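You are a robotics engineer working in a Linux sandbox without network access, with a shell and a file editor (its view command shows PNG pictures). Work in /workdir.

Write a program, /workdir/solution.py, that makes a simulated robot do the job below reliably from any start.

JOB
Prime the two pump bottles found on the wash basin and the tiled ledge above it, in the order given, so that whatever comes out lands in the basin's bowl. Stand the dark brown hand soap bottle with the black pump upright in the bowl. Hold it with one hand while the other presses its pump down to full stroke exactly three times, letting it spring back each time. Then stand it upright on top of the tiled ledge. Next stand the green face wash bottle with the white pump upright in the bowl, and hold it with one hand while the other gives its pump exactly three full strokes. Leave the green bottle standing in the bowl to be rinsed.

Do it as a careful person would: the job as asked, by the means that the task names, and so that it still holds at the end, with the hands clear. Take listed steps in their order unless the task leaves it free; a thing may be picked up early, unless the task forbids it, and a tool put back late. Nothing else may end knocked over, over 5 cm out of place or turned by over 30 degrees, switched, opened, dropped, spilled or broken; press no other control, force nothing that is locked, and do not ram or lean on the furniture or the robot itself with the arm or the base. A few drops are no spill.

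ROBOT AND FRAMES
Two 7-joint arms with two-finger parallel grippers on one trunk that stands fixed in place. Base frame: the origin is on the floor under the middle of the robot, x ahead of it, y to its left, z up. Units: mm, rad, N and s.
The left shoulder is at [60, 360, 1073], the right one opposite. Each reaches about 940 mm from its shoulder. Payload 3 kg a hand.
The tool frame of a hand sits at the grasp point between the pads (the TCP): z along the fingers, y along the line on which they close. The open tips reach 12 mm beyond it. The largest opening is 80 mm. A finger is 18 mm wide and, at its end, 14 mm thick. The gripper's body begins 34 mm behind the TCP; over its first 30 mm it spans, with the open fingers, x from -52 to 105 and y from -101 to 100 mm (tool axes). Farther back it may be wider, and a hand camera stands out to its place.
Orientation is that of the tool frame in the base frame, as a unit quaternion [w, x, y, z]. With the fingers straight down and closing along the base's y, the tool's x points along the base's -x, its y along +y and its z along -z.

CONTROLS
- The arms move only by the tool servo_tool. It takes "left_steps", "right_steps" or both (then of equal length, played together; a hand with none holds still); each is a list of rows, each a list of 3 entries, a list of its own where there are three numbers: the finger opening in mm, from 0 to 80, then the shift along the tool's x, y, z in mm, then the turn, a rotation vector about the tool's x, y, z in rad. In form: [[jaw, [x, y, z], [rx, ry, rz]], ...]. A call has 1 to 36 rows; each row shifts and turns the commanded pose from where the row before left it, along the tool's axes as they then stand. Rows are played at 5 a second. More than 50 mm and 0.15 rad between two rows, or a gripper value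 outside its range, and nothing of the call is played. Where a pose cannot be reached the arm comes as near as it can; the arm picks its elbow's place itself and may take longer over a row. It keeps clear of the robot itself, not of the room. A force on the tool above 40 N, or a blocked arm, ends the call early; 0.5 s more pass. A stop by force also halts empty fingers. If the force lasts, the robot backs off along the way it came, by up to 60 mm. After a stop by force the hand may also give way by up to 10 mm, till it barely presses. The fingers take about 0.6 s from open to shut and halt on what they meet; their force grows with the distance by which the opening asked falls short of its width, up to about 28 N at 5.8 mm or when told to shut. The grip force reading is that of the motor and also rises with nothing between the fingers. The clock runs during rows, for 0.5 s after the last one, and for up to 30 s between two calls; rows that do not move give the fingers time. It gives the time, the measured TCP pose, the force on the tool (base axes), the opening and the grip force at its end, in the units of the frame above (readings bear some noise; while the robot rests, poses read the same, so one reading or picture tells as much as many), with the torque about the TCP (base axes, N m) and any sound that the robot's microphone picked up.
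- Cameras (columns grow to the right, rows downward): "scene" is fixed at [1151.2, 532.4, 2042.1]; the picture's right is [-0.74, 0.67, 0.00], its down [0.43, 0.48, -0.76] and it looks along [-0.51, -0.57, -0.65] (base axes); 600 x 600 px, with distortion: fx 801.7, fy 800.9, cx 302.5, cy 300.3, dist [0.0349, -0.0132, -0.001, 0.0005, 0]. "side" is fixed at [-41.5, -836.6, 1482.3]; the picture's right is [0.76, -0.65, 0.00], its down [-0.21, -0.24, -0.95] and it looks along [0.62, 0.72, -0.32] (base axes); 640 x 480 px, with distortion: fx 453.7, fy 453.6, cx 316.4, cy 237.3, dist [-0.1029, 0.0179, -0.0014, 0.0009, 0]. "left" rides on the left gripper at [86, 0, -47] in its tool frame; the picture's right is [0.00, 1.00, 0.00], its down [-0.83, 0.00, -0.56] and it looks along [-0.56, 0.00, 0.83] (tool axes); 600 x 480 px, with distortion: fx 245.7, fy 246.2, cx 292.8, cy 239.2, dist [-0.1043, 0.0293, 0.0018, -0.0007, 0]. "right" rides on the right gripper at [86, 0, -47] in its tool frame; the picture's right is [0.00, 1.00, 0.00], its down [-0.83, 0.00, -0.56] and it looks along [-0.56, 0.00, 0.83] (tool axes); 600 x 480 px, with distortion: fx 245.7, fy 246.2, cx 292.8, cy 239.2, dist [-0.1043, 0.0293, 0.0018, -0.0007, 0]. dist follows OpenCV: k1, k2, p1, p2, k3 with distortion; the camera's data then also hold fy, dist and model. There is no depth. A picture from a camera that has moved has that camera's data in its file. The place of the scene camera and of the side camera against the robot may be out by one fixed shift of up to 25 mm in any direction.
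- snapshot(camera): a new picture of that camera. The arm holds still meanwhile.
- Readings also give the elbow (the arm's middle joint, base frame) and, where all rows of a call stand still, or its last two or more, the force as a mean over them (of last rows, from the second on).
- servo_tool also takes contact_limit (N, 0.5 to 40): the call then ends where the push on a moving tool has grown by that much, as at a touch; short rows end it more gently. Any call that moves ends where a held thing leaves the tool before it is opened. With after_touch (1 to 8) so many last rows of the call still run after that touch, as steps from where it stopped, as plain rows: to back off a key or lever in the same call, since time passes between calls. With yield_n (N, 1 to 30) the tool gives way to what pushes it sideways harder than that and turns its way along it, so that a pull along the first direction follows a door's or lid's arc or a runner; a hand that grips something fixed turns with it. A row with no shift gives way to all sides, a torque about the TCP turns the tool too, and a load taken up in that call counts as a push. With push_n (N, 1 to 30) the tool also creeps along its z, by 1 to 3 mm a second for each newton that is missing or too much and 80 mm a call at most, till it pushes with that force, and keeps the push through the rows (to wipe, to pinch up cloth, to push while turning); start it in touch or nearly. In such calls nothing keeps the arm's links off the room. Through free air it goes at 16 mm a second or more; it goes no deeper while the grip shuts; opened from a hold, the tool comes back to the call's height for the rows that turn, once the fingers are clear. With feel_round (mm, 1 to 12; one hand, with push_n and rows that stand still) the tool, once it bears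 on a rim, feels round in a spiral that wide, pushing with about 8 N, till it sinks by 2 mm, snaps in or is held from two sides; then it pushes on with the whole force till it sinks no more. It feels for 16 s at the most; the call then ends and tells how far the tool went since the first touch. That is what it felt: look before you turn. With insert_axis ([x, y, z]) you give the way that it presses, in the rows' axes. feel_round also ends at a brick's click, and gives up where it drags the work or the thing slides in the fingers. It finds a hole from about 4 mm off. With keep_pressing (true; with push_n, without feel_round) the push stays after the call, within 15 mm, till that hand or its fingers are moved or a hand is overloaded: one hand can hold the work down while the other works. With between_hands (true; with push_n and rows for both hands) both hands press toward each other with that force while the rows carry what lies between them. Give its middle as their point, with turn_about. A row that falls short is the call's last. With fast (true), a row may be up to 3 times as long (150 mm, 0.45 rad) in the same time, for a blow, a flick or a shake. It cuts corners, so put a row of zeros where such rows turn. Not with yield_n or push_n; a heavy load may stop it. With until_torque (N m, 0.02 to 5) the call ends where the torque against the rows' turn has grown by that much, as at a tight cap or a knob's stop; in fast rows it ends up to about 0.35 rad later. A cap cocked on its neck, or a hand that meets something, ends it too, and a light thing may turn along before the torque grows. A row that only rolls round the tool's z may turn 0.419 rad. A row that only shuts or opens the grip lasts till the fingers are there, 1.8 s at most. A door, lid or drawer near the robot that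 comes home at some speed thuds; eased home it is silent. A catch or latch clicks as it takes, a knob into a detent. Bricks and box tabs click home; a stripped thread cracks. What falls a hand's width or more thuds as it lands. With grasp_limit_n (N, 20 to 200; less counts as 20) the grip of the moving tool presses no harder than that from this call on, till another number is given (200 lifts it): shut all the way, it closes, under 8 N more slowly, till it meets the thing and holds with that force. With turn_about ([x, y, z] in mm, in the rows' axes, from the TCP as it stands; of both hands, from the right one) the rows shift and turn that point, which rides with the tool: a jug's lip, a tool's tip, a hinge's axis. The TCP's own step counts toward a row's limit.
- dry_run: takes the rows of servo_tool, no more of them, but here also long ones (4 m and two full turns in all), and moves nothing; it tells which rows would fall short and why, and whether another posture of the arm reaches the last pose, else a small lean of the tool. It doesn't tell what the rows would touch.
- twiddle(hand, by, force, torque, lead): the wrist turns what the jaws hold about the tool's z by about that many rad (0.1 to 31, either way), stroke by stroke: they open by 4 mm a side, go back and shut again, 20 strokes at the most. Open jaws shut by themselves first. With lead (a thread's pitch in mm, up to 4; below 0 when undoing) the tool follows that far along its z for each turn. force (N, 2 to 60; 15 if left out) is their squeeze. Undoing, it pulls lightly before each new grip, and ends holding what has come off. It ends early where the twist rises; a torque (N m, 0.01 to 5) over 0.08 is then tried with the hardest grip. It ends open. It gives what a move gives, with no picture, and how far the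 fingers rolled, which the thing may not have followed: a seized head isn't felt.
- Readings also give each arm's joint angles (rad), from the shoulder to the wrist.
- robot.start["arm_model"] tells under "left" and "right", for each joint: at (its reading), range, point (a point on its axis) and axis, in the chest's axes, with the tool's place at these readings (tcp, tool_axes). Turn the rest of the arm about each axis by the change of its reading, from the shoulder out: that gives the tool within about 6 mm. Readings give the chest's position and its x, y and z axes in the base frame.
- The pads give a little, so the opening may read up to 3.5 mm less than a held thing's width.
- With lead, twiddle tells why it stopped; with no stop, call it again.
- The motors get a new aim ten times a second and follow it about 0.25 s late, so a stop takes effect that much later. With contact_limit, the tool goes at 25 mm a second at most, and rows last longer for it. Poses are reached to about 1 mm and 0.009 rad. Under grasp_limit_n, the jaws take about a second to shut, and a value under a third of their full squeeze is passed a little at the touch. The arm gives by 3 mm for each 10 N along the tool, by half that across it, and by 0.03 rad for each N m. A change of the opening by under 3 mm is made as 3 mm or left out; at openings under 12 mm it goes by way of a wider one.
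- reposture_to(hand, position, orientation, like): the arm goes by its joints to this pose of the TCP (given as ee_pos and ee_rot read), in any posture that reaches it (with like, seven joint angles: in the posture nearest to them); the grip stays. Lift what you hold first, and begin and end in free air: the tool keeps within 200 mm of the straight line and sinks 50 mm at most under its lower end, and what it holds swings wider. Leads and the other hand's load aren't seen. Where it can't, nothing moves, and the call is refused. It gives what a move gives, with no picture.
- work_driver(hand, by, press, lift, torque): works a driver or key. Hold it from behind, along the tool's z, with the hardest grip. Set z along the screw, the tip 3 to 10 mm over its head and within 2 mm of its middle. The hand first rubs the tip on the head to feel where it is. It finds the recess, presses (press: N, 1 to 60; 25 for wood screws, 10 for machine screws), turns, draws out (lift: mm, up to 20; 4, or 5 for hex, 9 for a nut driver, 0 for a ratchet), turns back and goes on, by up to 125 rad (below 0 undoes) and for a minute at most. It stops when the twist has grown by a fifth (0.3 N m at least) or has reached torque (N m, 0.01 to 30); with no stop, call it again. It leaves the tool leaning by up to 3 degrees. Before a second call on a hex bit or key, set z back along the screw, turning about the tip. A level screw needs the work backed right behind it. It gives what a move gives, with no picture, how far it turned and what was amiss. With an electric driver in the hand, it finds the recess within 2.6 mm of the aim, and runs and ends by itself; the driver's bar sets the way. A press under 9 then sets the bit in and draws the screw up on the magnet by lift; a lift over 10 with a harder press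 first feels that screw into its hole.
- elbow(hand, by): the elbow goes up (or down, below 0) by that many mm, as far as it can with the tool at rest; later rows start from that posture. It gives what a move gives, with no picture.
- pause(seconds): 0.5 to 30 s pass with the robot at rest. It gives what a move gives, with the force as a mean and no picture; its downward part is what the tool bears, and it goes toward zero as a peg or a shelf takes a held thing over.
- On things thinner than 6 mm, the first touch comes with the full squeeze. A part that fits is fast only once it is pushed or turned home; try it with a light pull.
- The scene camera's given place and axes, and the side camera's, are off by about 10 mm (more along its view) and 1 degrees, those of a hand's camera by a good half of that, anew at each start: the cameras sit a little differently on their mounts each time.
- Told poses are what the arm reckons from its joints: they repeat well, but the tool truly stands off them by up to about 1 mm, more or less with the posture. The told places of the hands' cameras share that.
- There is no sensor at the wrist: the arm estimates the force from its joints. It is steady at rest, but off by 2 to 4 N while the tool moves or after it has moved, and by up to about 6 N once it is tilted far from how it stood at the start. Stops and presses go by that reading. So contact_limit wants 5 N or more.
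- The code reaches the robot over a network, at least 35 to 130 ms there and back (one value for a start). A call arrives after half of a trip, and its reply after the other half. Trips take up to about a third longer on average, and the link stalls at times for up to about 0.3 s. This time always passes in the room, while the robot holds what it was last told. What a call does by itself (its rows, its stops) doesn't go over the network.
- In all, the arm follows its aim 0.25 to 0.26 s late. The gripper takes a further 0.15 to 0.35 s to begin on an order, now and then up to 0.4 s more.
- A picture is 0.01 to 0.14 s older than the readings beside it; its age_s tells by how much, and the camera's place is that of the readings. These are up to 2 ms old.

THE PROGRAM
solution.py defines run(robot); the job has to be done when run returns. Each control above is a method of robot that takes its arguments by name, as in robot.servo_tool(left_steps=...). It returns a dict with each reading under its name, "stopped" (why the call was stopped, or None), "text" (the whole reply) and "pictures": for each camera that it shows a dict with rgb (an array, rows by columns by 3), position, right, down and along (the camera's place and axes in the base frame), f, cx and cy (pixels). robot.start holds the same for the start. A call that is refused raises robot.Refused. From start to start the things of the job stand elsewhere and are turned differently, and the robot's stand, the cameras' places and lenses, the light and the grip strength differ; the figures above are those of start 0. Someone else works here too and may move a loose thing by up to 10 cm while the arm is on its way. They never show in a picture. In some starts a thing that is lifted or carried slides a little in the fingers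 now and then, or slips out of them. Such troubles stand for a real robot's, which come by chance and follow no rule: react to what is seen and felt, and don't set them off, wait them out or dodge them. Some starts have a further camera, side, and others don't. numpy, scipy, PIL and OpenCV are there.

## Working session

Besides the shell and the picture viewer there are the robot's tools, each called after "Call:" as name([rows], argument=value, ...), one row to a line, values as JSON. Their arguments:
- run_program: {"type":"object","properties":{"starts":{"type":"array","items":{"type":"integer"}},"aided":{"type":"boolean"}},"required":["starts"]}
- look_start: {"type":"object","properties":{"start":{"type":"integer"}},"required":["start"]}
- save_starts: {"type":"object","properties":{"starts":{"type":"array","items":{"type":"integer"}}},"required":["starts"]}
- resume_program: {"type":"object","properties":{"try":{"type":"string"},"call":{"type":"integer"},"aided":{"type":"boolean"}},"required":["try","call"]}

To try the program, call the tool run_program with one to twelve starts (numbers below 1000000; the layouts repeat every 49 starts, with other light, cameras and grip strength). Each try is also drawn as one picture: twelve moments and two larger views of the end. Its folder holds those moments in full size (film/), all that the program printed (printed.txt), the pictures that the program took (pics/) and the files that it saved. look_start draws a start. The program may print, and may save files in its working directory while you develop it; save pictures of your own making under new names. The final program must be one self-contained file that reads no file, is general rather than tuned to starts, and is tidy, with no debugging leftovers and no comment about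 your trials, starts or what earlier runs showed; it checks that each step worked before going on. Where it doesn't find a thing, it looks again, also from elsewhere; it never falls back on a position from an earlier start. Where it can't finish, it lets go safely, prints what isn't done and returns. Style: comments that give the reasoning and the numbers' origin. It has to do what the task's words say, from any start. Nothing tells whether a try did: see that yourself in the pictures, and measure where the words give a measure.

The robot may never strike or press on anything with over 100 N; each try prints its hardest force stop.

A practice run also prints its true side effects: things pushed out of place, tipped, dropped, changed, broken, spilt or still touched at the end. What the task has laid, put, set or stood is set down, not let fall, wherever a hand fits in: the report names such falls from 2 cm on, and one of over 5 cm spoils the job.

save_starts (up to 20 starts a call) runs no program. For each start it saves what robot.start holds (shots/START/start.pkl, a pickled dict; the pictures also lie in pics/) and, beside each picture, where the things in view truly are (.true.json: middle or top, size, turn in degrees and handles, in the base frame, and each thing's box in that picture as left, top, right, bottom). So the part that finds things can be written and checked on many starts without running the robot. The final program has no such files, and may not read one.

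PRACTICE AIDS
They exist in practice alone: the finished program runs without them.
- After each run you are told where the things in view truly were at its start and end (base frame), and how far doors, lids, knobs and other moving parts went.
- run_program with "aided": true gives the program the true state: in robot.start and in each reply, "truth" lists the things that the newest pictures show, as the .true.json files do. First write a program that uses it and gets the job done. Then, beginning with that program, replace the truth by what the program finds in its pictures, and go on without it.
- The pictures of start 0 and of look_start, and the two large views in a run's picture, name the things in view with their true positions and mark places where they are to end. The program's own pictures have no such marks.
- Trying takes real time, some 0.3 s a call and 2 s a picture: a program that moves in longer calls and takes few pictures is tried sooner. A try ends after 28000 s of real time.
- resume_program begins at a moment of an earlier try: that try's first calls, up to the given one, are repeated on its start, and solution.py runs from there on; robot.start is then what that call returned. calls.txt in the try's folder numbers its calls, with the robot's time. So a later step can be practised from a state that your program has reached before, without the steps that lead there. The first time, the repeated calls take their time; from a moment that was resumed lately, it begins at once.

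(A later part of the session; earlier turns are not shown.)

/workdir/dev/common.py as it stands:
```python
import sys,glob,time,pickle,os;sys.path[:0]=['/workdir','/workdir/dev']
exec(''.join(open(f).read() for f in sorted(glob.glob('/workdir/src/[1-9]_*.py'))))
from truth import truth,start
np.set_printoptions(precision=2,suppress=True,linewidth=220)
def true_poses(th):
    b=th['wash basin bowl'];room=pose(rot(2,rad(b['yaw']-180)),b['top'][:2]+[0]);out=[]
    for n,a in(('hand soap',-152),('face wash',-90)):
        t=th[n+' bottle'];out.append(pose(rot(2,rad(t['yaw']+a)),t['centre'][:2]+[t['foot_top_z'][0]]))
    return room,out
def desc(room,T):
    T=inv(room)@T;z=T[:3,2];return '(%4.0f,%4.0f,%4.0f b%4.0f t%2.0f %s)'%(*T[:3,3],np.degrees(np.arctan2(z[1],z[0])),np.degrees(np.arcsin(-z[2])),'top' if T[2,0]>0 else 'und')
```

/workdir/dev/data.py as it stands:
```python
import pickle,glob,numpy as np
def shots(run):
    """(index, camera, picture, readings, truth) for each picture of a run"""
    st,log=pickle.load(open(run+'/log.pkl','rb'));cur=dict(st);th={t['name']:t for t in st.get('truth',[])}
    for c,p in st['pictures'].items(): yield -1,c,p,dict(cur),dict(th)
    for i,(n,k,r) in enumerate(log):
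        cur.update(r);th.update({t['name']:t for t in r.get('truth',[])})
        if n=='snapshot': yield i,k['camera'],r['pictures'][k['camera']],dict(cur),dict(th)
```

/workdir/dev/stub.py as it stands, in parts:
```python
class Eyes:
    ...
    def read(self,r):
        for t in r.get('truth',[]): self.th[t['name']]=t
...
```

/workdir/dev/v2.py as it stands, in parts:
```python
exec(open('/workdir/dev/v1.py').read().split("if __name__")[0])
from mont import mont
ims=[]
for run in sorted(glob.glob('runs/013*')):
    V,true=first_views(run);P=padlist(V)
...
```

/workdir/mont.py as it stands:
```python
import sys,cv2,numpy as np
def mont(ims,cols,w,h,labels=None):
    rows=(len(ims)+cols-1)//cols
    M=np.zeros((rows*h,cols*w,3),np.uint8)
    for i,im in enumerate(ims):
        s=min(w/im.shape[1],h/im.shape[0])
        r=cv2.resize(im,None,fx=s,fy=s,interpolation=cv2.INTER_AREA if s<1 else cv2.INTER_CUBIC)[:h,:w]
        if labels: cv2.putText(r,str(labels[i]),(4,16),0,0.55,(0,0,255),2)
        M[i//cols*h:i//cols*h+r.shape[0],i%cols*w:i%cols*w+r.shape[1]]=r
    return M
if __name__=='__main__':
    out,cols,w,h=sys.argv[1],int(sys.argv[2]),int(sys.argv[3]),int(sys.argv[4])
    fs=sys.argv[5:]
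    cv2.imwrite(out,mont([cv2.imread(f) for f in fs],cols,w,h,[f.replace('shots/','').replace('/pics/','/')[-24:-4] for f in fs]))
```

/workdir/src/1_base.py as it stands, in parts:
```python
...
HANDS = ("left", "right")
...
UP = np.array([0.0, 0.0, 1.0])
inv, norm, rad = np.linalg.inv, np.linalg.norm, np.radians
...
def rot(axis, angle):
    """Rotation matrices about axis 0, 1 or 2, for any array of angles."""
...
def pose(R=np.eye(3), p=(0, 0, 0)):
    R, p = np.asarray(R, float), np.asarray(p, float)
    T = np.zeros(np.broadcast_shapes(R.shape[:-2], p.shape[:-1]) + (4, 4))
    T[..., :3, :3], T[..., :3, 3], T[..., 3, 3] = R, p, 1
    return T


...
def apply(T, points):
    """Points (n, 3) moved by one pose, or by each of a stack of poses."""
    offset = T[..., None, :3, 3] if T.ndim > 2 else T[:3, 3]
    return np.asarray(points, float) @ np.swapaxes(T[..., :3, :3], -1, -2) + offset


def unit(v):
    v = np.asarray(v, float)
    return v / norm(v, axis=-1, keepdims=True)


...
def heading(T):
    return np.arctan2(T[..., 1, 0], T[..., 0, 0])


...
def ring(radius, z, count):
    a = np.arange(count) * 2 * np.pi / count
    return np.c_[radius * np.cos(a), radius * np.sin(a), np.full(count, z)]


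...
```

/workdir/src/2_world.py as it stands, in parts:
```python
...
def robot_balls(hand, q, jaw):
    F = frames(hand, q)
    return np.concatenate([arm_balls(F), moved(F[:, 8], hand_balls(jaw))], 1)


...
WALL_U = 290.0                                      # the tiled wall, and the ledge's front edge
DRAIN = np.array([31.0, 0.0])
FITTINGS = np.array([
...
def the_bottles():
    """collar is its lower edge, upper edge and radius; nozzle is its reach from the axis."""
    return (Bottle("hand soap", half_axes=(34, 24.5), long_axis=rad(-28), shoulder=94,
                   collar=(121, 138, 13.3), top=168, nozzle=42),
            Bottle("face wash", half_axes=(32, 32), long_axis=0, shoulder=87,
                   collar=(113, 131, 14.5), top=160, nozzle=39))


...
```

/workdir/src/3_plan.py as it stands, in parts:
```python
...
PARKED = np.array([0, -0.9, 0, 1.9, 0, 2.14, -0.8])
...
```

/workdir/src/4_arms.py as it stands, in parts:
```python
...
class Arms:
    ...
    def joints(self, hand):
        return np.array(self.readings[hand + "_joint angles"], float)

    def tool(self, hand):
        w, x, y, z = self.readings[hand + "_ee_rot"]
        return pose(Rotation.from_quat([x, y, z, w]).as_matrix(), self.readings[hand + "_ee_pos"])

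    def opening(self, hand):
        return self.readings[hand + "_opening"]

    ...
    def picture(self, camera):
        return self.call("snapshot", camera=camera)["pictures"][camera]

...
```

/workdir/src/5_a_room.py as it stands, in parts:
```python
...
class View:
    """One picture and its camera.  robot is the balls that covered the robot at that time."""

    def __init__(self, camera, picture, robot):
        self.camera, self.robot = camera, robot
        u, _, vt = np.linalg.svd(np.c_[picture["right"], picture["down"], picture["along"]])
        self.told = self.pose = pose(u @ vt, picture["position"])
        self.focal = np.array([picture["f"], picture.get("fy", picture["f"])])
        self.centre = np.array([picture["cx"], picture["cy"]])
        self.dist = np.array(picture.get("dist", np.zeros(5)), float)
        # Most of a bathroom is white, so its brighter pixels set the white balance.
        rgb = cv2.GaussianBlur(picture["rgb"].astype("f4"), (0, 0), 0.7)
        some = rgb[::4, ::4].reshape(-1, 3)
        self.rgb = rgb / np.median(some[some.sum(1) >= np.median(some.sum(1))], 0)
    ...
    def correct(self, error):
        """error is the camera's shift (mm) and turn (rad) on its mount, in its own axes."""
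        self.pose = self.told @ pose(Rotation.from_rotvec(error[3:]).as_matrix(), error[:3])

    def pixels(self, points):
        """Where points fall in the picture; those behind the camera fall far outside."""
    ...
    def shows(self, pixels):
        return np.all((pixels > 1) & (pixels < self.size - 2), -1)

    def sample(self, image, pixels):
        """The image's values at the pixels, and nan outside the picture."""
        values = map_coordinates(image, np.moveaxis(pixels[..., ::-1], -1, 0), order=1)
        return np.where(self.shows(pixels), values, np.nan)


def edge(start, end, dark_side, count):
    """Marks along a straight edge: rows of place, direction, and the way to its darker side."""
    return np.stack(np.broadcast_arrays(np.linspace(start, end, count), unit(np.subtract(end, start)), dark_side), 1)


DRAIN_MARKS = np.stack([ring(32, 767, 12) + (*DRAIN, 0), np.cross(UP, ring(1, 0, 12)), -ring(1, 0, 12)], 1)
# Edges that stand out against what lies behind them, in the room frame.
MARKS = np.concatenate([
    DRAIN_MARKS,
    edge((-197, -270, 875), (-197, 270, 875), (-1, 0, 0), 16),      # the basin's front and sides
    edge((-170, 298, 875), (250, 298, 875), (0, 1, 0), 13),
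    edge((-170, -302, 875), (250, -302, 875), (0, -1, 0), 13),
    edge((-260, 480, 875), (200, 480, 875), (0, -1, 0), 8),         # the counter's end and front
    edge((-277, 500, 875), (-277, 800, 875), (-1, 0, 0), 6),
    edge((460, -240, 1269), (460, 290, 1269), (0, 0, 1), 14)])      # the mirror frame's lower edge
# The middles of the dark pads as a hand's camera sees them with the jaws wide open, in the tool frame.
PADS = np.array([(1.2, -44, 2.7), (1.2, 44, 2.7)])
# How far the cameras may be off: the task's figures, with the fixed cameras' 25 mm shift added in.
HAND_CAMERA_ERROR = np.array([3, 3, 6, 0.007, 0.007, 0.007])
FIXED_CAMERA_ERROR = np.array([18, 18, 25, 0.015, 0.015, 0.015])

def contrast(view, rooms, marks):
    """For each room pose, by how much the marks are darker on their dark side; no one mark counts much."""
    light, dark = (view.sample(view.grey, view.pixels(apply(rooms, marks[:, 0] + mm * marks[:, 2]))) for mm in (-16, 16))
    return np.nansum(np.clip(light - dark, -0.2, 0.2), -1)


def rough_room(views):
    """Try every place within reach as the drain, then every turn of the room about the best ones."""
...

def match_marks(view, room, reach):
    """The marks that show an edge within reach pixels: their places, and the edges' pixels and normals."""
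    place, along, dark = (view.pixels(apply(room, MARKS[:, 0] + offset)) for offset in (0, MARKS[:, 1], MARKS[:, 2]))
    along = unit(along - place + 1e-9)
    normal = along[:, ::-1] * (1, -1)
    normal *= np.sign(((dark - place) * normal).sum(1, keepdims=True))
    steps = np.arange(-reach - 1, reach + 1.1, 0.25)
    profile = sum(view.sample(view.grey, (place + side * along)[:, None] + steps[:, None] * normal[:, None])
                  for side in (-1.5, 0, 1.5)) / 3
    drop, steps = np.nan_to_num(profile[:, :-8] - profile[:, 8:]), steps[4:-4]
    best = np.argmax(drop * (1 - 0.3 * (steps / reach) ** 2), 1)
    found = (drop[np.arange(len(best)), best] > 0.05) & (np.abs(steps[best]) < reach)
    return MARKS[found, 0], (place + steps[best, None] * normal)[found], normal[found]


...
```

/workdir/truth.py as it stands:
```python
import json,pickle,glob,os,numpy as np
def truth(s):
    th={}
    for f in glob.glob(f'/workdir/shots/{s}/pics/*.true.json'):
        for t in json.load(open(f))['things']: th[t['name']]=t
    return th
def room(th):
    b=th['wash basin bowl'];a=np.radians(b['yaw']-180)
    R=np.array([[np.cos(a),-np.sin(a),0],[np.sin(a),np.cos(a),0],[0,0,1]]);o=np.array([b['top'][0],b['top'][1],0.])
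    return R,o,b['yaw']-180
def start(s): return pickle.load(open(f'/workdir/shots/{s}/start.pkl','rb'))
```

View /workdir/view/a.png

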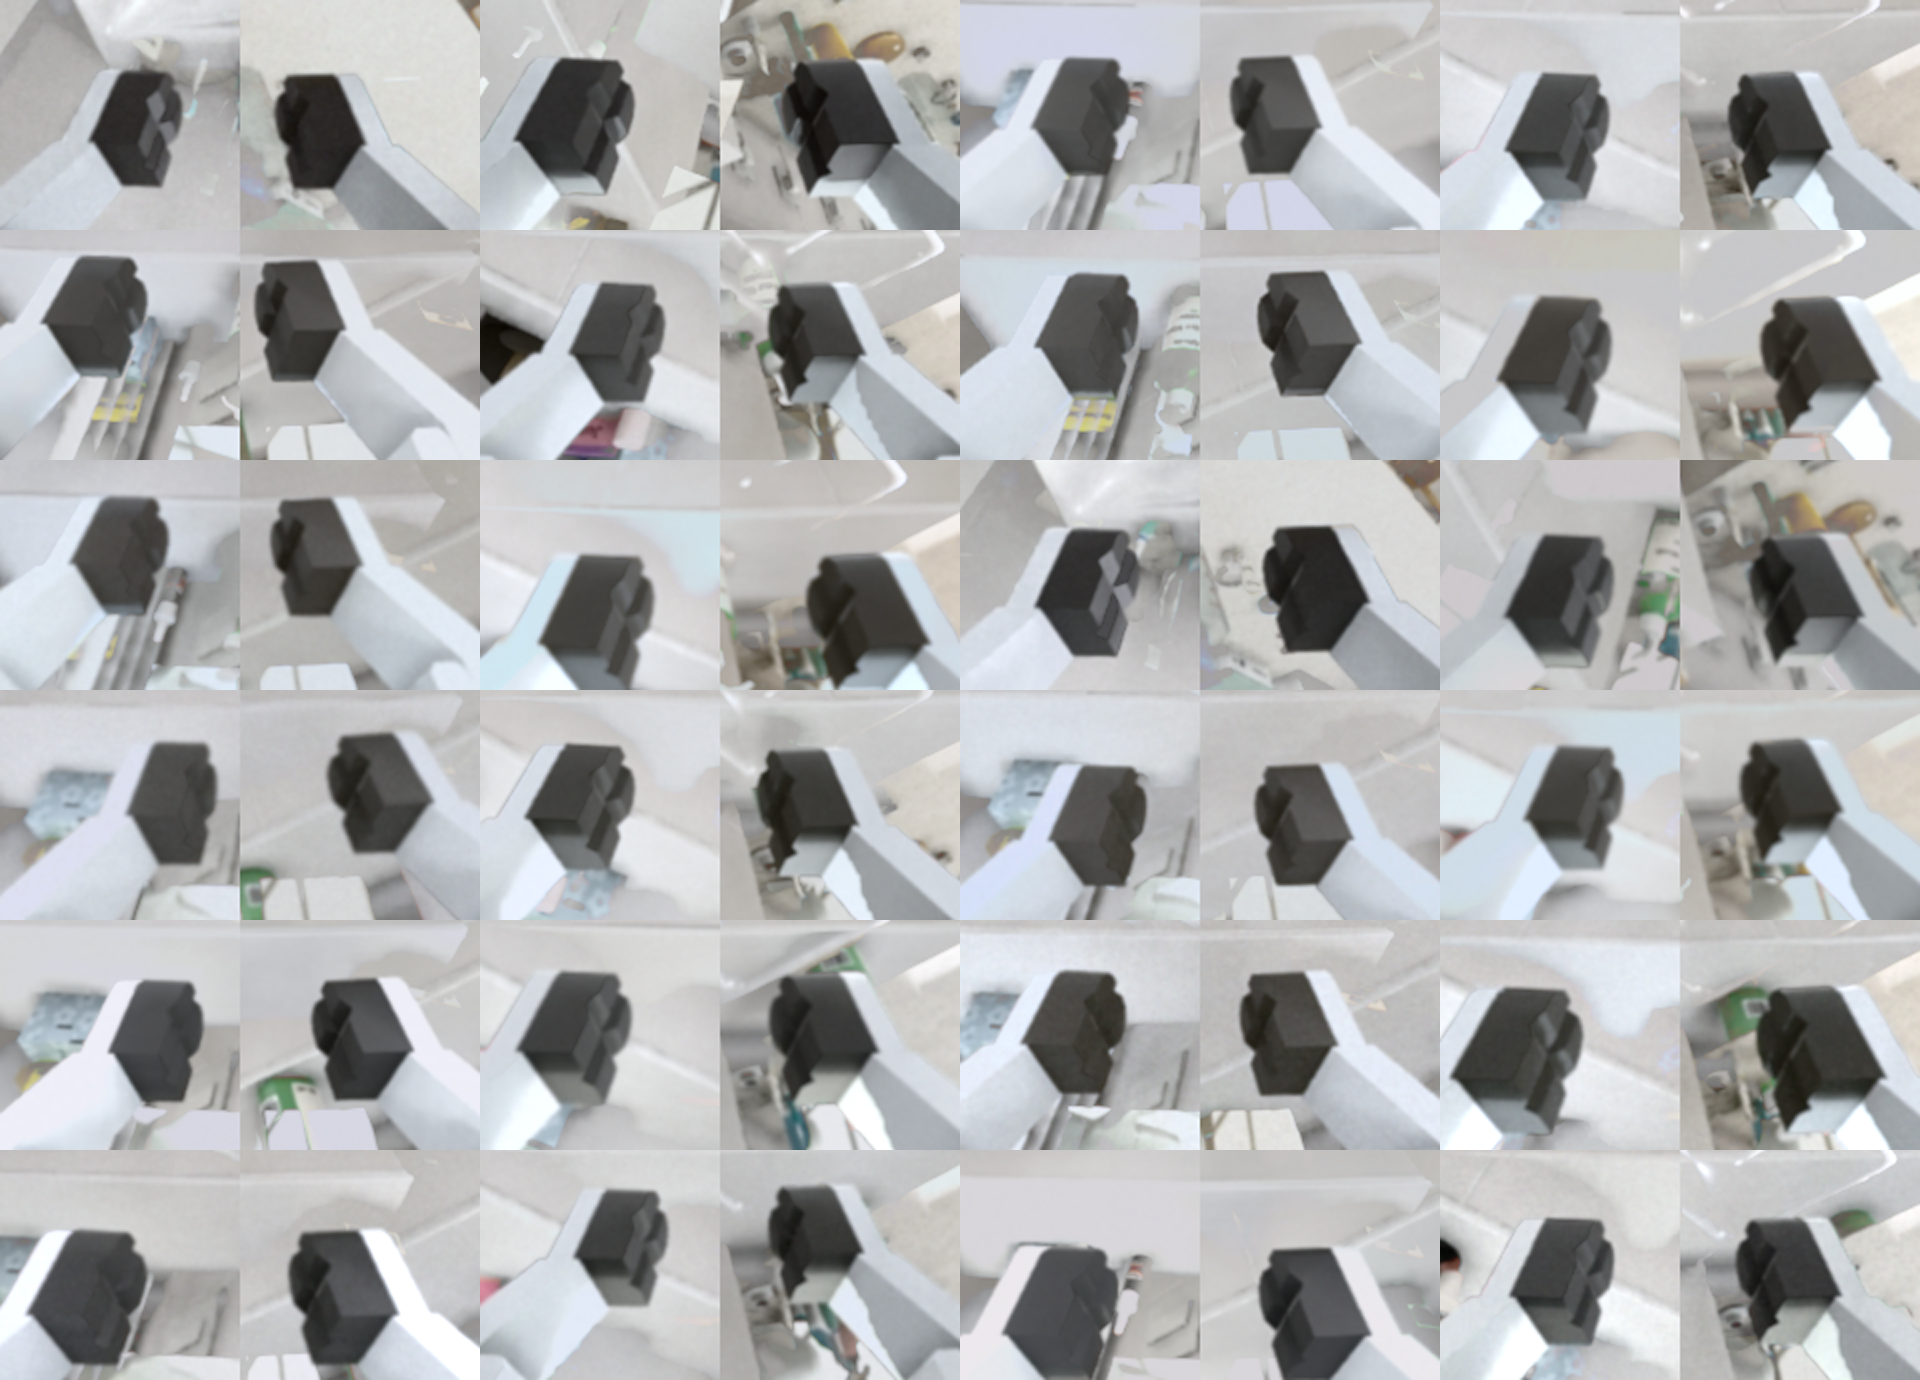

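```bash
cd /workdir && python3 - <<'E'
s=open('src/5_a_room.py').read()
s=s.replace('''    """One picture and its camera.  robot is the balls that covered the robot at that time."""

    def __init__(self, camera, picture, robot):
        self.camera, self.robot = camera, robot
''','''    """One picture, its camera, and how the arms stood when it was taken."""

    def __init__(self, camera, picture, arms):
        self.camera = camera
        self.robot = np.concatenate([robot_balls(hand, arms.joints(hand), arms.opening(hand))[0] for hand in HANDS])
        self.own_marks = placed(arms.tool(camera), pad_marks(arms.opening(camera))) if camera in HANDS else MARKS[:0]
''')
a=s.index("# The middles of the dark pads");b=s.index("# How far the cameras")
s=s[:a]+s[b:]
a=s.index("def contrast(")
s=s[:a]+'''def pad_marks(jaw):
    """The seams between the dark pads and the white fingers, and the pads' tips, in the tool frame."""
    y = jaw / 2
    pad = np.concatenate([edge((9, y + 8.5, -4), (9, y + 8.5, 7), (0, -1, 0), 4),
                          edge((6, y + 8.5, -6), (-6, y + 8.5, -6), (0, -1, 0), 4),
                          edge((7, y + 2.5, 11.5), (7, y + 6, 11.5), (0, 0, -1), 3)])
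    return np.r_[pad, pad * (1, -1, 1)]


def placed(T, marks):
    return marks @ T[:3, :3].T + np.outer((1, 0, 0), T[:3, 3])


'''+s[a:]
a=s.index("def match_marks(")
s=s[:a]+'''def match_marks(view, marks, reach):
    """Look across each mark, up to its reach in pixels, for the sharpest step from light to dark.

    Returns the pixels found, nan where there is none, and the edges' normals in the picture.
    """
    place, along, dark = (view.pixels(marks[:, 0] + offset) for offset in (0, marks[:, 1], marks[:, 2]))
    along = unit(along - place + 1e-9)
    normal = along[:, ::-1] * (1, -1)
    normal *= np.sign(((dark - place) * normal).sum(1, keepdims=True))
    steps = np.arange(-reach.max() - 1, reach.max() + 1.2, 0.2)
    profile = sum(view.sample(view.grey, (place + side * along)[:, None] + steps[:, None] * normal[:, None])
                  for side in (-1.5, 0, 1.5)) / 3
    steps, share = steps[5:-5], np.abs(steps[5:-5]) / reach[:, None]
    drop = np.nan_to_num(profile[:, :-10] - profile[:, 10:]) * (1 - 0.3 * share ** 2) * (share < 1)
    step = np.where(drop.max(1) > 0.05, steps[drop.argmax(1)], np.nan)
    return place + step[:, None] * normal, normal


def fit_room(views, room):
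    """Fit the room's pose and every camera's error to the marks, narrowing the search round by round.

    The pads tie a hand's camera to its tool; the room's known heights then give the camera's tilt.
    Returns the room, the errors by camera, and for each view which of its marks agree.
    """
    cameras = sorted({view.camera for view in views})
    scale = np.array([HAND_CAMERA_ERROR if camera in HANDS else FIXED_CAMERA_ERROR for camera in cameras])

    def unpack(x):
        errors = dict(zip(cameras, x[3:].reshape(-1, 6) * scale))
        for view in views:
            view.correct(errors[view.camera])
        at = room @ pose(rot(2, x[2] / 30), (10 * x[0], 10 * x[1], 0))
        return at, errors, [np.r_[placed(at, MARKS), view.own_marks] for view in views]

    def misses(x):
        return [((view.pixels(marks[:, 0]) - seen) * normal).sum(1)
                for view, marks, (seen, normal) in zip(views, unpack(x)[2], matches)]

    def residuals(x):
        """Marks that caught another edge count less and less (Cauchy's loss); the errors are held near 0."""
        miss, soft = np.nan_to_num(np.concatenate(misses(x))), 0.3 * np.concatenate(reaches)
        return np.r_[np.sign(miss) * soft * np.sqrt(np.log1p((miss / soft) ** 2)), x[3:]]

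    x = np.zeros(3 + scale.size)
    for share in (1, 0.6, 0.3, 0.15, 0.1):
        matches, reaches = [], []
        for view, marks in zip(views, unpack(x)[2]):
            angle = (7 if view.camera in HANDS else 40) / norm(marks[:, 0] - view.pose[:3, 3], axis=1) + 0.025
            reaches.append(np.maximum(share * view.focal[0] * np.minimum(angle, 0.1), 2))
            matches.append(match_marks(view, marks, reaches[-1]))
        x = least_squares(residuals, x, max_nfev=12).x
    fit_room.last = misses(x), matches  # DEV
    return *unpack(x)[:2], [np.abs(miss) < 1.2 for miss in misses(x)]
'''
open('src/5_a_room.py','w').write(s)
E
cat > dev/v1.py <<'E'
exec(open('/workdir/dev/common.py').read())
from data import shots
class St(Arms):
    def __init__(s,st): s.readings=st
def mk(c,p,st): v=View(c,p,St(st));v.st=St(st);return v
def err(room,true): D=inv(true)@room;return np.r_[apply(D,(240,-150,0))[:2]-(240,-150),np.degrees(heading(D))]
def first_views(run):
    V=[];seen=set()
    for i,c,p,st,th in shots(run):
        if i<0: V.append(mk(c,p,st));true=true_poses(th)[0]
        elif c in HANDS and c not in seen and np.abs(st[c+'_joint angles']-PARKED).max()<.45 and st[c+'_opening']>78: V.append(mk(c,p,st));seen.add(c)
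    return V,true
def start_views(s):
    st=start(s);return [mk(c,p,st) for c,p in st['pictures'].items()],true_poses(truth(s))[0]
K=np.array([1,1,1,57.3,57.3,57.3])
if __name__=='__main__':
  for name,items in(('runs',sorted(glob.glob('runs/013*'))),('shots',range(52))):
    E=[];C=[]
    for s in items:
        V,true=first_views(s) if name=='runs' else start_views(s)
        r,errs,ok=fit_room(V,true@pose(rot(2,.015),(8,-8,0)));E.append(err(r,true));C+=[errs[h]*K for h in HANDS]
        if '-v' in sys.argv or norm(E[-1][:2])>5: print(s,E[-1],[(v.camera[:2],int(o[:len(MARKS)].sum()),int(o[len(MARKS):].sum())) for v,o in zip(V,ok)],flush=True)
    print(name,np.mean(E,0),np.std(E,0),np.mean(C,0),np.std(C,0))
E
cat > dev/cal.py <<'E'
"""global calibration of the edges' places, with true rooms"""
exec(open('/workdir/dev/v1.py').read().split("if __name__")[0])
groups=[12,16,13,13,8,6,14];gi=np.repeat(np.arange(7),groups);pi=np.tile(np.repeat([7,8,9],[4,4,3]),2);NP=20+2
assert len(gi)==len(MARKS)
H=np.zeros((NP,NP));g=np.zeros(NP);R={k:[] for k in range(10)}
for s in sorted(glob.glob('runs/013*'))+list(range(52)):
    V,true=first_views(s) if isinstance(s,str) else start_views(s)
    r,errs,ok=fit_room(V,true);M=fit_room.last[1];cams=sorted(errs);sc=np.array([HAND_CAMERA_ERROR if c in HANDS else FIXED_CAMERA_ERROR for c in cams])
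    def res(x,grp=None):
        p=x[:NP];out=[]
        for v,(seen,n),o in zip(V,M,ok):
            v.correct(x[NP:].reshape(-1,6)[cams.index(v.camera)]*sc[cams.index(v.camera)])
            m=np.r_[placed(true,MARKS),v.own_marks];k=np.r_[gi,pi[:len(v.own_marks)]];third=np.cross(m[:,1],m[:,2])
            if len(v.own_marks): third[-11:]*=-1
            P=m[:,0]+p[2*k,None]*m[:,2]+p[2*k+1,None]*third+(k==0)[:,None]*(true[:3,:2]@p[20:])
            d=((v.pixels(P)-seen)*n).sum(1);out.append(d[o]*(1 if v.camera in HANDS else .6))
            if grp is not None and v.camera in HANDS:
                for j in range(10): grp[j]+=list(d[o&(k==j)])
        return np.r_[np.concatenate(out),x[NP:]]
    x=np.r_[np.zeros(NP),(np.array([errs[c] for c in cams])/sc).ravel()];r0=res(x,R);J=np.array([(res(x+1e-3*e)-r0)/1e-3 for e in np.eye(len(x))]).T
    A,B=J[:,:NP],J[:,NP:];Pj=lambda Y:Y-B@np.linalg.lstsq(B,Y,rcond=None)[0]
    A,r0=Pj(A),Pj(r0);H+=A.T@A;g+=A.T@r0
H+=np.diag([1/15**2]*14+[1,1,1,1,1,1]+[.01,.01]);p=-np.linalg.solve(H,g);sd=np.sqrt(np.diag(inv(H)));m=np.r_[MARKS,pad_marks(80)];k=np.r_[gi,pi]
for j in range(10):
    a=m[k==j][0];print(j,a[0],'->',a[0]+p[2*j]*a[2]+p[2*j+1]*np.cross(a[1],a[2]),sd[2*j:2*j+2],len(R[j]),'%.2f %.2f'%(np.mean(R[j]),np.std(R[j])))
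print(p[20:])
E
export OMP_NUM_THREADS=1; python3 dev/v1.py > view/g0.txt & python3 dev/cal.py; wait; cat view/g0.txt
```

```text
0 [ 63.   0. 767.] -> [ 62.14   0.   764.55] [0.13 0.54] 733 -0.28 1.12
1 [-197. -270.  875.] -> [-199.09 -270.    871.36] [0.19 0.73] 2113 -1.04 1.13
2 [-170.  298.  875.] -> [-170.    299.89  872.99] [0.2  0.49] 1772 -0.56 0.80
3 [-170. -302.  875.] -> [-170.   -300.86  873.29] [0.15 0.48] 1603 0.60 0.83
4 [-260.  480.  875.] -> [-260.    485.93  868.2 ] [0.43 0.67] 600 0.57 0.93
5 [-277.  500.  875.] -> [-281.1   500.    854.73] [0.32 1.51] 304 -0.82 2.16
6 [ 460. -240. 1269.] -> [ 455.43 -240.   1269.61] [0.53 0.68] 1268 0.24 0.54
7 [ 9.  48.5 -4. ] -> [ 9.39 48.76 -4.  ] [0.36 0.57] 1065 0.15 0.28
8 [ 6.  48.5 -6. ] -> [ 6.   48.05 -5.14] [0.34 0.42] 1092 -0.16 0.28
9 [ 7.  42.5 11.5] -> [ 8.49 42.5  11.93] [0.56 0.7 ] 102 -0.21 0.57
[1.63 0.46]
runs/013_start117 [-4.29  3.96 -0.  ] [('sc', 48, 0), ('ri', 56, 11), ('le', 72, 16), ('si', 42, 0), ('le', 55, 16), ('ri', 54, 17)]
runs [-2.14  2.3   0.03] [0.85 1.04 0.12] [ 0.15  0.05  0.28  0.16  0.17 -0.01] [3.46 3.09 5.14 0.34 0.4  0.3 ]
1 [0.98 5.52 0.41] [('sc', 46, 0), ('ri', 15, 16), ('le', 65, 16), ('si', 42, 0)]
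5 [-6.95  7.07  0.5 ] [('sc', 40, 0), ('ri', 72, 16), ('le', 32, 14), ('si', 36, 0)]
12 [-4.15  5.13  0.12] [('sc', 58, 0), ('ri', 60, 16), ('le', 63, 16), ('si', 50, 0)]
18 [-0.32  6.58  0.35] [('sc', 51, 0), ('ri', 15, 16), ('le', 67, 16), ('si', 45, 0)]
21 [-9.81  2.73 -0.04] [('sc', 48, 0), ('ri', 55, 8), ('le', 59, 11), ('si', 50, 0)]
25 [-5.39  5.72  0.6 ] [('sc', 40, 0), ('ri', 72, 18), ('le', 31, 15), ('si', 55, 0)]
33 [-3.71 -9.06 -1.03] [('sc', 39, 0), ('ri', 17, 12), ('le', 69, 4), ('si', 24, 0)]
35 [-7.45 -3.8  -0.3 ] [('sc', 32, 0), ('ri', 63, 12), ('le', 62, 16), ('si', 48, 0)]
36 [-9.13  4.66  0.3 ] [('sc', 38, 0), ('ri', 10, 19), ('le', 66, 16), ('si', 46, 0)]
40 [3.7  7.54 0.34] [('sc', 31, 0), ('ri', 41, 7), ('le', 60, 16), ('si', 55, 0)]
41 [-0.96  5.81  0.18] [('sc', 42, 0), ('ri', 60, 16), ('le', 60, 16), ('si', 59, 0)]
42 [-0.58 -6.9  -0.43] [('sc', 43, 0), ('ri', 14, 19), ('le', 54, 17), ('si', 36, 0)]
44 [-5.27  2.5  -0.45] [('sc', 37, 0), ('ri', 63, 16), ('le', 71, 12), ('si', 29, 0)]
51 [-3.87  3.54  0.34] [('sc', 51, 0), ('ri', 65, 18), ('le', 55, 12), ('si', 38, 0)]
shots [-1.8   1.26 -0.03] [2.6  3.23 0.28] [ 0.27  1.26 -0.94  0.15  0.03 -0.05] [3.3  3.25 5.64 0.3  0.35 0.32]
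```

```bash
cd /workdir && python3 - <<'E'
s=open('src/5_a_room.py').read()
for a,b in (("ring(32, 767, 12)","ring(31, 765, 12)"),("edge((-197, -270, 875), (-197, 270, 875)","edge((-199.5, -270, 871), (-199.5, 270, 871)"),("(-170, 298, 875), (250, 298, 875)","(-170, 300.3, 872), (250, 300.3, 872)"),("(-170, -302, 875), (250, -302, 875)","(-170, -300.3, 872), (250, -300.3, 872)"),
 ("(-260, 480, 875), (200, 480, 875)","(-260, 486, 868), (200, 486, 868)"),("(-277, 500, 875), (-277, 800, 875)","(-283, 500, 850), (-283, 800, 850)"),("(460, -240, 1269), (460, 290, 1269)","(455, -240, 1269.6), (455, 290, 1269.6)"),
 ("(9, y + 8.5, -4), (9, y + 8.5, 7)","(9.3, y + 8.7, -4), (9.3, y + 8.7, 7)"),("(6, y + 8.5, -6), (-6, y + 8.5, -6)","(6, y + 8.1, -5.1), (-6, y + 8.1, -5.1)"),("(7, y + 2.5, 11.5), (7, y + 6, 11.5)","(8.8, y + 2.5, 12.2), (8.8, y + 6, 12.2)")):
    assert a in s,a;s=s.replace(a,b)
open('src/5_a_room.py','w').write(s)
E
sed -i 's/DRAIN = np.array(\[31.0, 0.0\])/DRAIN = np.array([33.0, 0.0])/' src/2_world.py
export OMP_NUM_THREADS=1; python3 dev/v1.py > view/g0.txt & python3 dev/cal.py; wait; cat view/g0.txt
```

```text
0 [ 64.   0. 765.] -> [ 63.71   0.   763.5 ] [0.07 0.5 ] 1457 -0.04 1.19
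1 [-199.5 -270.   871. ] -> [-198.79 -270.    870.19] [0.19 0.65] 2109 0.13 1.29
2 [-170.   300.3  872. ] -> [-170.    300.    871.99] [0.18 0.48] 1742 0.04 0.83
3 [-170.  -300.3  872. ] -> [-170.   -301.21  871.56] [0.15 0.46] 1622 -0.25 1.09
4 [-260.  486.  868.] -> [-260.    489.16  863.4 ] [0.38 0.63] 685 -0.12 0.93
5 [-283.  500.  850.] -> [-281.83  500.    845.7 ] [0.28 1.1 ] 352 0.64 2.14
6 [ 455.  -240.  1269.6] -> [ 454.   -240.   1270.28] [0.52 0.64] 1271 -0.15 0.57
7 [ 9.3 48.7 -4. ] -> [ 9.08 48.97 -4.  ] [0.36 0.57] 1059 0.07 0.28
8 [ 6.  48.1 -5.1] -> [ 6.   47.88 -4.85] [0.33 0.42] 1099 -0.09 0.29
9 [ 8.8 42.5 12.2] -> [ 9.26 42.5  12.37] [0.56 0.68] 116 -0.05 0.51
[ 3.87 -1.01]
runs [0.55 0.15 0.02] [0.94 0.82 0.11] [ 0.16 -1.11  1.    0.12  0.16 -0.03] [3.43 3.05 5.13 0.34 0.39 0.26]
1 [ 0.92 -8.91 -1.  ] [('sc', 41, 0), ('ri', 12, 16), ('le', 72, 16), ('si', 40, 0)]
10 [-1.03 -6.28 -0.1 ] [('sc', 51, 0), ('ri', 41, 8), ('le', 77, 16), ('si', 48, 0)]
15 [ 0.1  -9.96 -0.82] [('sc', 43, 0), ('ri', 5, 15), ('le', 80, 16), ('si', 46, 0)]
18 [3.43 6.28 0.56] [('sc', 55, 0), ('ri', 16, 16), ('le', 73, 16), ('si', 56, 0)]
21 [-10.65   4.83  -0.09] [('sc', 51, 0), ('ri', 44, 8), ('le', 65, 14), ('si', 52, 0)]
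24 [4.99 6.37 0.11] [('sc', 67, 0), ('ri', 31, 10), ('le', 69, 7), ('si', 47, 0)]
27 [ 3.1  -3.95 -0.3 ] [('sc', 34, 0), ('ri', 68, 16), ('le', 76, 16), ('si', 51, 0)]
33 [  0.75 -11.48  -1.02] [('sc', 43, 0), ('ri', 16, 19), ('le', 76, 15), ('si', 22, 0)]
35 [-3.01 -4.04 -0.2 ] [('sc', 33, 0), ('ri', 44, 8), ('le', 68, 16), ('si', 51, 0)]
36 [-6.38  4.46  0.25] [('sc', 43, 0), ('ri', 11, 19), ('le', 71, 8), ('si', 40, 0)]
40 [6.48 8.83 0.4 ] [('sc', 38, 0), ('ri', 46, 7), ('le', 65, 15), ('si', 55, 0)]
42 [  0.38 -10.12  -0.39] [('sc', 47, 0), ('ri', 16, 19), ('le', 67, 16), ('si', 37, 0)]
45 [5.02 0.76 0.07] [('sc', 46, 0), ('ri', 53, 11), ('le', 66, 16), ('si', 51, 0)]
50 [-0.87 -8.54 -0.66] [('sc', 42, 0), ('ri', 13, 15), ('le', 74, 16), ('si', 55, 0)]
shots [ 0.69 -0.97 -0.08] [2.74 4.08 0.34] [ 0.15  0.25 -0.67  0.09 -0.02 -0.03] [3.33 3.37 5.55 0.31 0.35 0.31]
```

```bash
cd /workdir && python3 - <<'E'
s=open('src/5_a_room.py').read()
a="""(0, -1, 0), 4),
                          edge((8.8, y + 2.5, 12.2), (8.8, y + 6, 12.2), (0, 0, -1), 3)])"""
assert a in s;s=s.replace(a,"(0, -1, 0), 4)])").replace("white fingers, and the pads' tips, in","white fingers, in")
s=s.replace("(9.3, y + 8.7, -4), (9.3, y + 8.7, 7)","(9.1, y + 8.9, -4), (9.1, y + 8.9, 7)").replace("(6, y + 8.1, -5.1), (-6, y + 8.1, -5.1)","(6, y + 7.9, -4.9), (-6, y + 7.9, -4.9)").replace("ring(31, 765, 12)","ring(31, 764, 12)").replace("-199.5","-199").replace("-300.3","-300.8").replace(" 300.3"," 300").replace("(-260, 486, 868), (200, 486, 868)","(-260, 489, 863), (200, 489, 863)").replace("(-283, 500, 850), (-283, 800, 850)","(-282, 500, 846), (-282, 800, 846)").replace("(455, -240, 1269.6), (455, 290, 1269.6)","(454, -240, 1270), (454, 290, 1270)")
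open('src/5_a_room.py','w').write(s)
E
sed -i 's/DRAIN = np.array(\[33.0, 0.0\])/DRAIN = np.array([35.0, 0.0])/' src/2_world.py
cat > dev/mkset.py <<'E'
"""cache: per run, camera errors and the room"""
exec(open('/workdir/dev/v1.py').read().split("if __name__")[0])
out={};E=[]
for run in sorted(glob.glob('runs/013*')+glob.glob('runs/012*')):
    V,true=first_views(run);r,errs,ok=fit_room(V,rough_room([v for v in V[:4] if v.camera in HANDS]));out[run]=(r,errs);print(run,len(V),err(r,true),[(v.camera[:2],int(o[:len(MARKS)].sum()),int(o[len(MARKS):].sum())) for v,o in zip(V,ok)])
pickle.dump(out,open('dev/cams.pkl','wb'))
E
export OMP_NUM_THREADS=1; python3 dev/mkset.py
cat > dev/ov.py <<'E'
exec(open('/workdir/dev/v1.py').read().split("if __name__")[0])
from mont import mont
C=pickle.load(open('dev/cams.pkl','rb'));B=the_bottles();ims=[[],[]]
# side orthoviews: plane through the axis, square to the line of sight
for run in sorted(glob.glob('runs/013*'))[:8]:
    for i,c,p,st,th in shots(run):
        if c not in HANDS or st[c+'_opening']<50: continue
        v=mk(c,p,st);v.correct(C[run][1][c])
        for k,T in enumerate(true_poses(th)[1]):
            d=apply(inv(T),v.pose[:3,3]);r=norm(d[:2])
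            if 130<r<260 and 60<d[2]<150 and v.shows(v.pixels(apply(T,(0,0,90)))):
                s=np.array([-d[1],d[0],0])/r;a,z=np.meshgrid(np.arange(-60,60,.33),np.arange(180,-10,-.33));P=a[...,None]*s+z[...,None]*UP
                px=v.pixels(apply(T,P)).astype('f4');im=cv2.remap(p['rgb'][...,::-1].copy(),px[...,0],px[...,1],cv2.INTER_CUBIC)
                for zz in range(0,180,10): im[int((180-zz)/.33)-1,::6]=(0,0,255) if zz%50==0 else (255,128,0)
                for aa in range(-50,60,10): im[::6,int((aa+60)/.33)]=(0,0,255) if aa==0 else (255,128,0)
                cv2.putText(im,'az%d r%d z%d'%(np.degrees(np.arctan2(d[1],d[0])),r,d[2]),(4,20),0,.6,(0,0,255),2);ims[k].append((np.arctan2(d[1],d[0]),im))
ims=[[x[1] for x in sorted(l,key=lambda x:x[0])] for l in ims];print([len(l) for l in ims])
cv2.imwrite('view/a.png',mont([l[i] for l in ims for i in np.linspace(0,len(l)-1,5).astype(int)],5,364,576))
E
python3 dev/ov.py
```

```text
runs/012_start25 4 [-1.6   1.6   0.35] [('sc', 43, 0), ('ri', 78, 16), ('le', 39, 16), ('si', 65, 0)]
runs/012_start26 4 [0.92 1.82 0.2 ] [('sc', 48, 0), ('ri', 9, 16), ('le', 78, 16), ('si', 60, 0)]
runs/012_start3 4 [ 0.08 -2.05 -0.28] [('sc', 40, 0), ('ri', 73, 16), ('le', 75, 16), ('si', 63, 0)]
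runs/012_start4 4 [ 0.12  0.33 -0.01] [('sc', 43, 0), ('ri', 69, 16), ('le', 72, 16), ('si', 57, 0)]
runs/013_start103 6 [ 0.8   0.53 -0.03] [('sc', 43, 0), ('ri', 79, 16), ('le', 41, 12), ('si', 58, 0), ('le', 48, 8), ('ri', 72, 15)]
runs/013_start105 6 [1.19 0.99 0.22] [('sc', 39, 0), ('ri', 69, 16), ('le', 67, 8), ('si', 57, 0), ('le', 63, 14), ('ri', 50, 16)]
runs/013_start107 6 [ 0.4   0.48 -0.04] [('sc', 48, 0), ('ri', 68, 16), ('le', 76, 12), ('si', 33, 0), ('le', 62, 16), ('ri', 50, 16)]
runs/013_start111 6 [1.42 1.16 0.03] [('sc', 56, 0), ('ri', 59, 6), ('le', 78, 16), ('si', 25, 0), ('le', 61, 9), ('ri', 55, 16)]
runs/013_start117 6 [-2.54  1.79  0.06] [('sc', 53, 0), ('ri', 68, 12), ('le', 76, 16), ('si', 43, 0), ('le', 57, 16), ('ri', 58, 13)]
runs/013_start121 6 [0.84 1.18 0.14] [('sc', 30, 0), ('ri', 78, 16), ('le', 41, 12), ('si', 45, 0), ('le', 64, 12), ('ri', 70, 16)]
runs/013_start126 6 [ 0.9  -0.39  0.15] [('sc', 48, 0), ('ri', 67, 16), ('le', 73, 8), ('si', 52, 0), ('le', 64, 16), ('ri', 55, 16)]
runs/013_start128 6 [ 0.17 -0.82  0.22] [('sc', 52, 0), ('ri', 67, 16), ('le', 65, 16), ('si', 49, 0), ('le', 59, 8), ('ri', 57, 16)]
runs/013_start132 6 [1.5  0.87 0.14] [('sc', 61, 0), ('ri', 66, 8), ('le', 66, 12), ('si', 29, 0), ('le', 61, 16), ('ri', 66, 16)]
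runs/013_start138 6 [1.37 2.21 0.19] [('sc', 41, 0), ('ri', 40, 2), ('le', 65, 16), ('si', 59, 0), ('le', 62, 12), ('ri', 42, 3)]
runs/013_start146 6 [ 0.25 -0.86 -0.02] [('sc', 61, 0), ('ri', 65, 16), ('le', 71, 16), ('si', 15, 0), ('le', 67, 16), ('ri', 59, 16)]
runs/013_start99 6 [ 0.76 -0.41 -0.04] [('sc', 41, 0), ('ri', 69, 16), ('le', 72, 12), ('si', 44, 0), ('le', 61, 16), ('ri', 59, 16)]
[8, 11]
```

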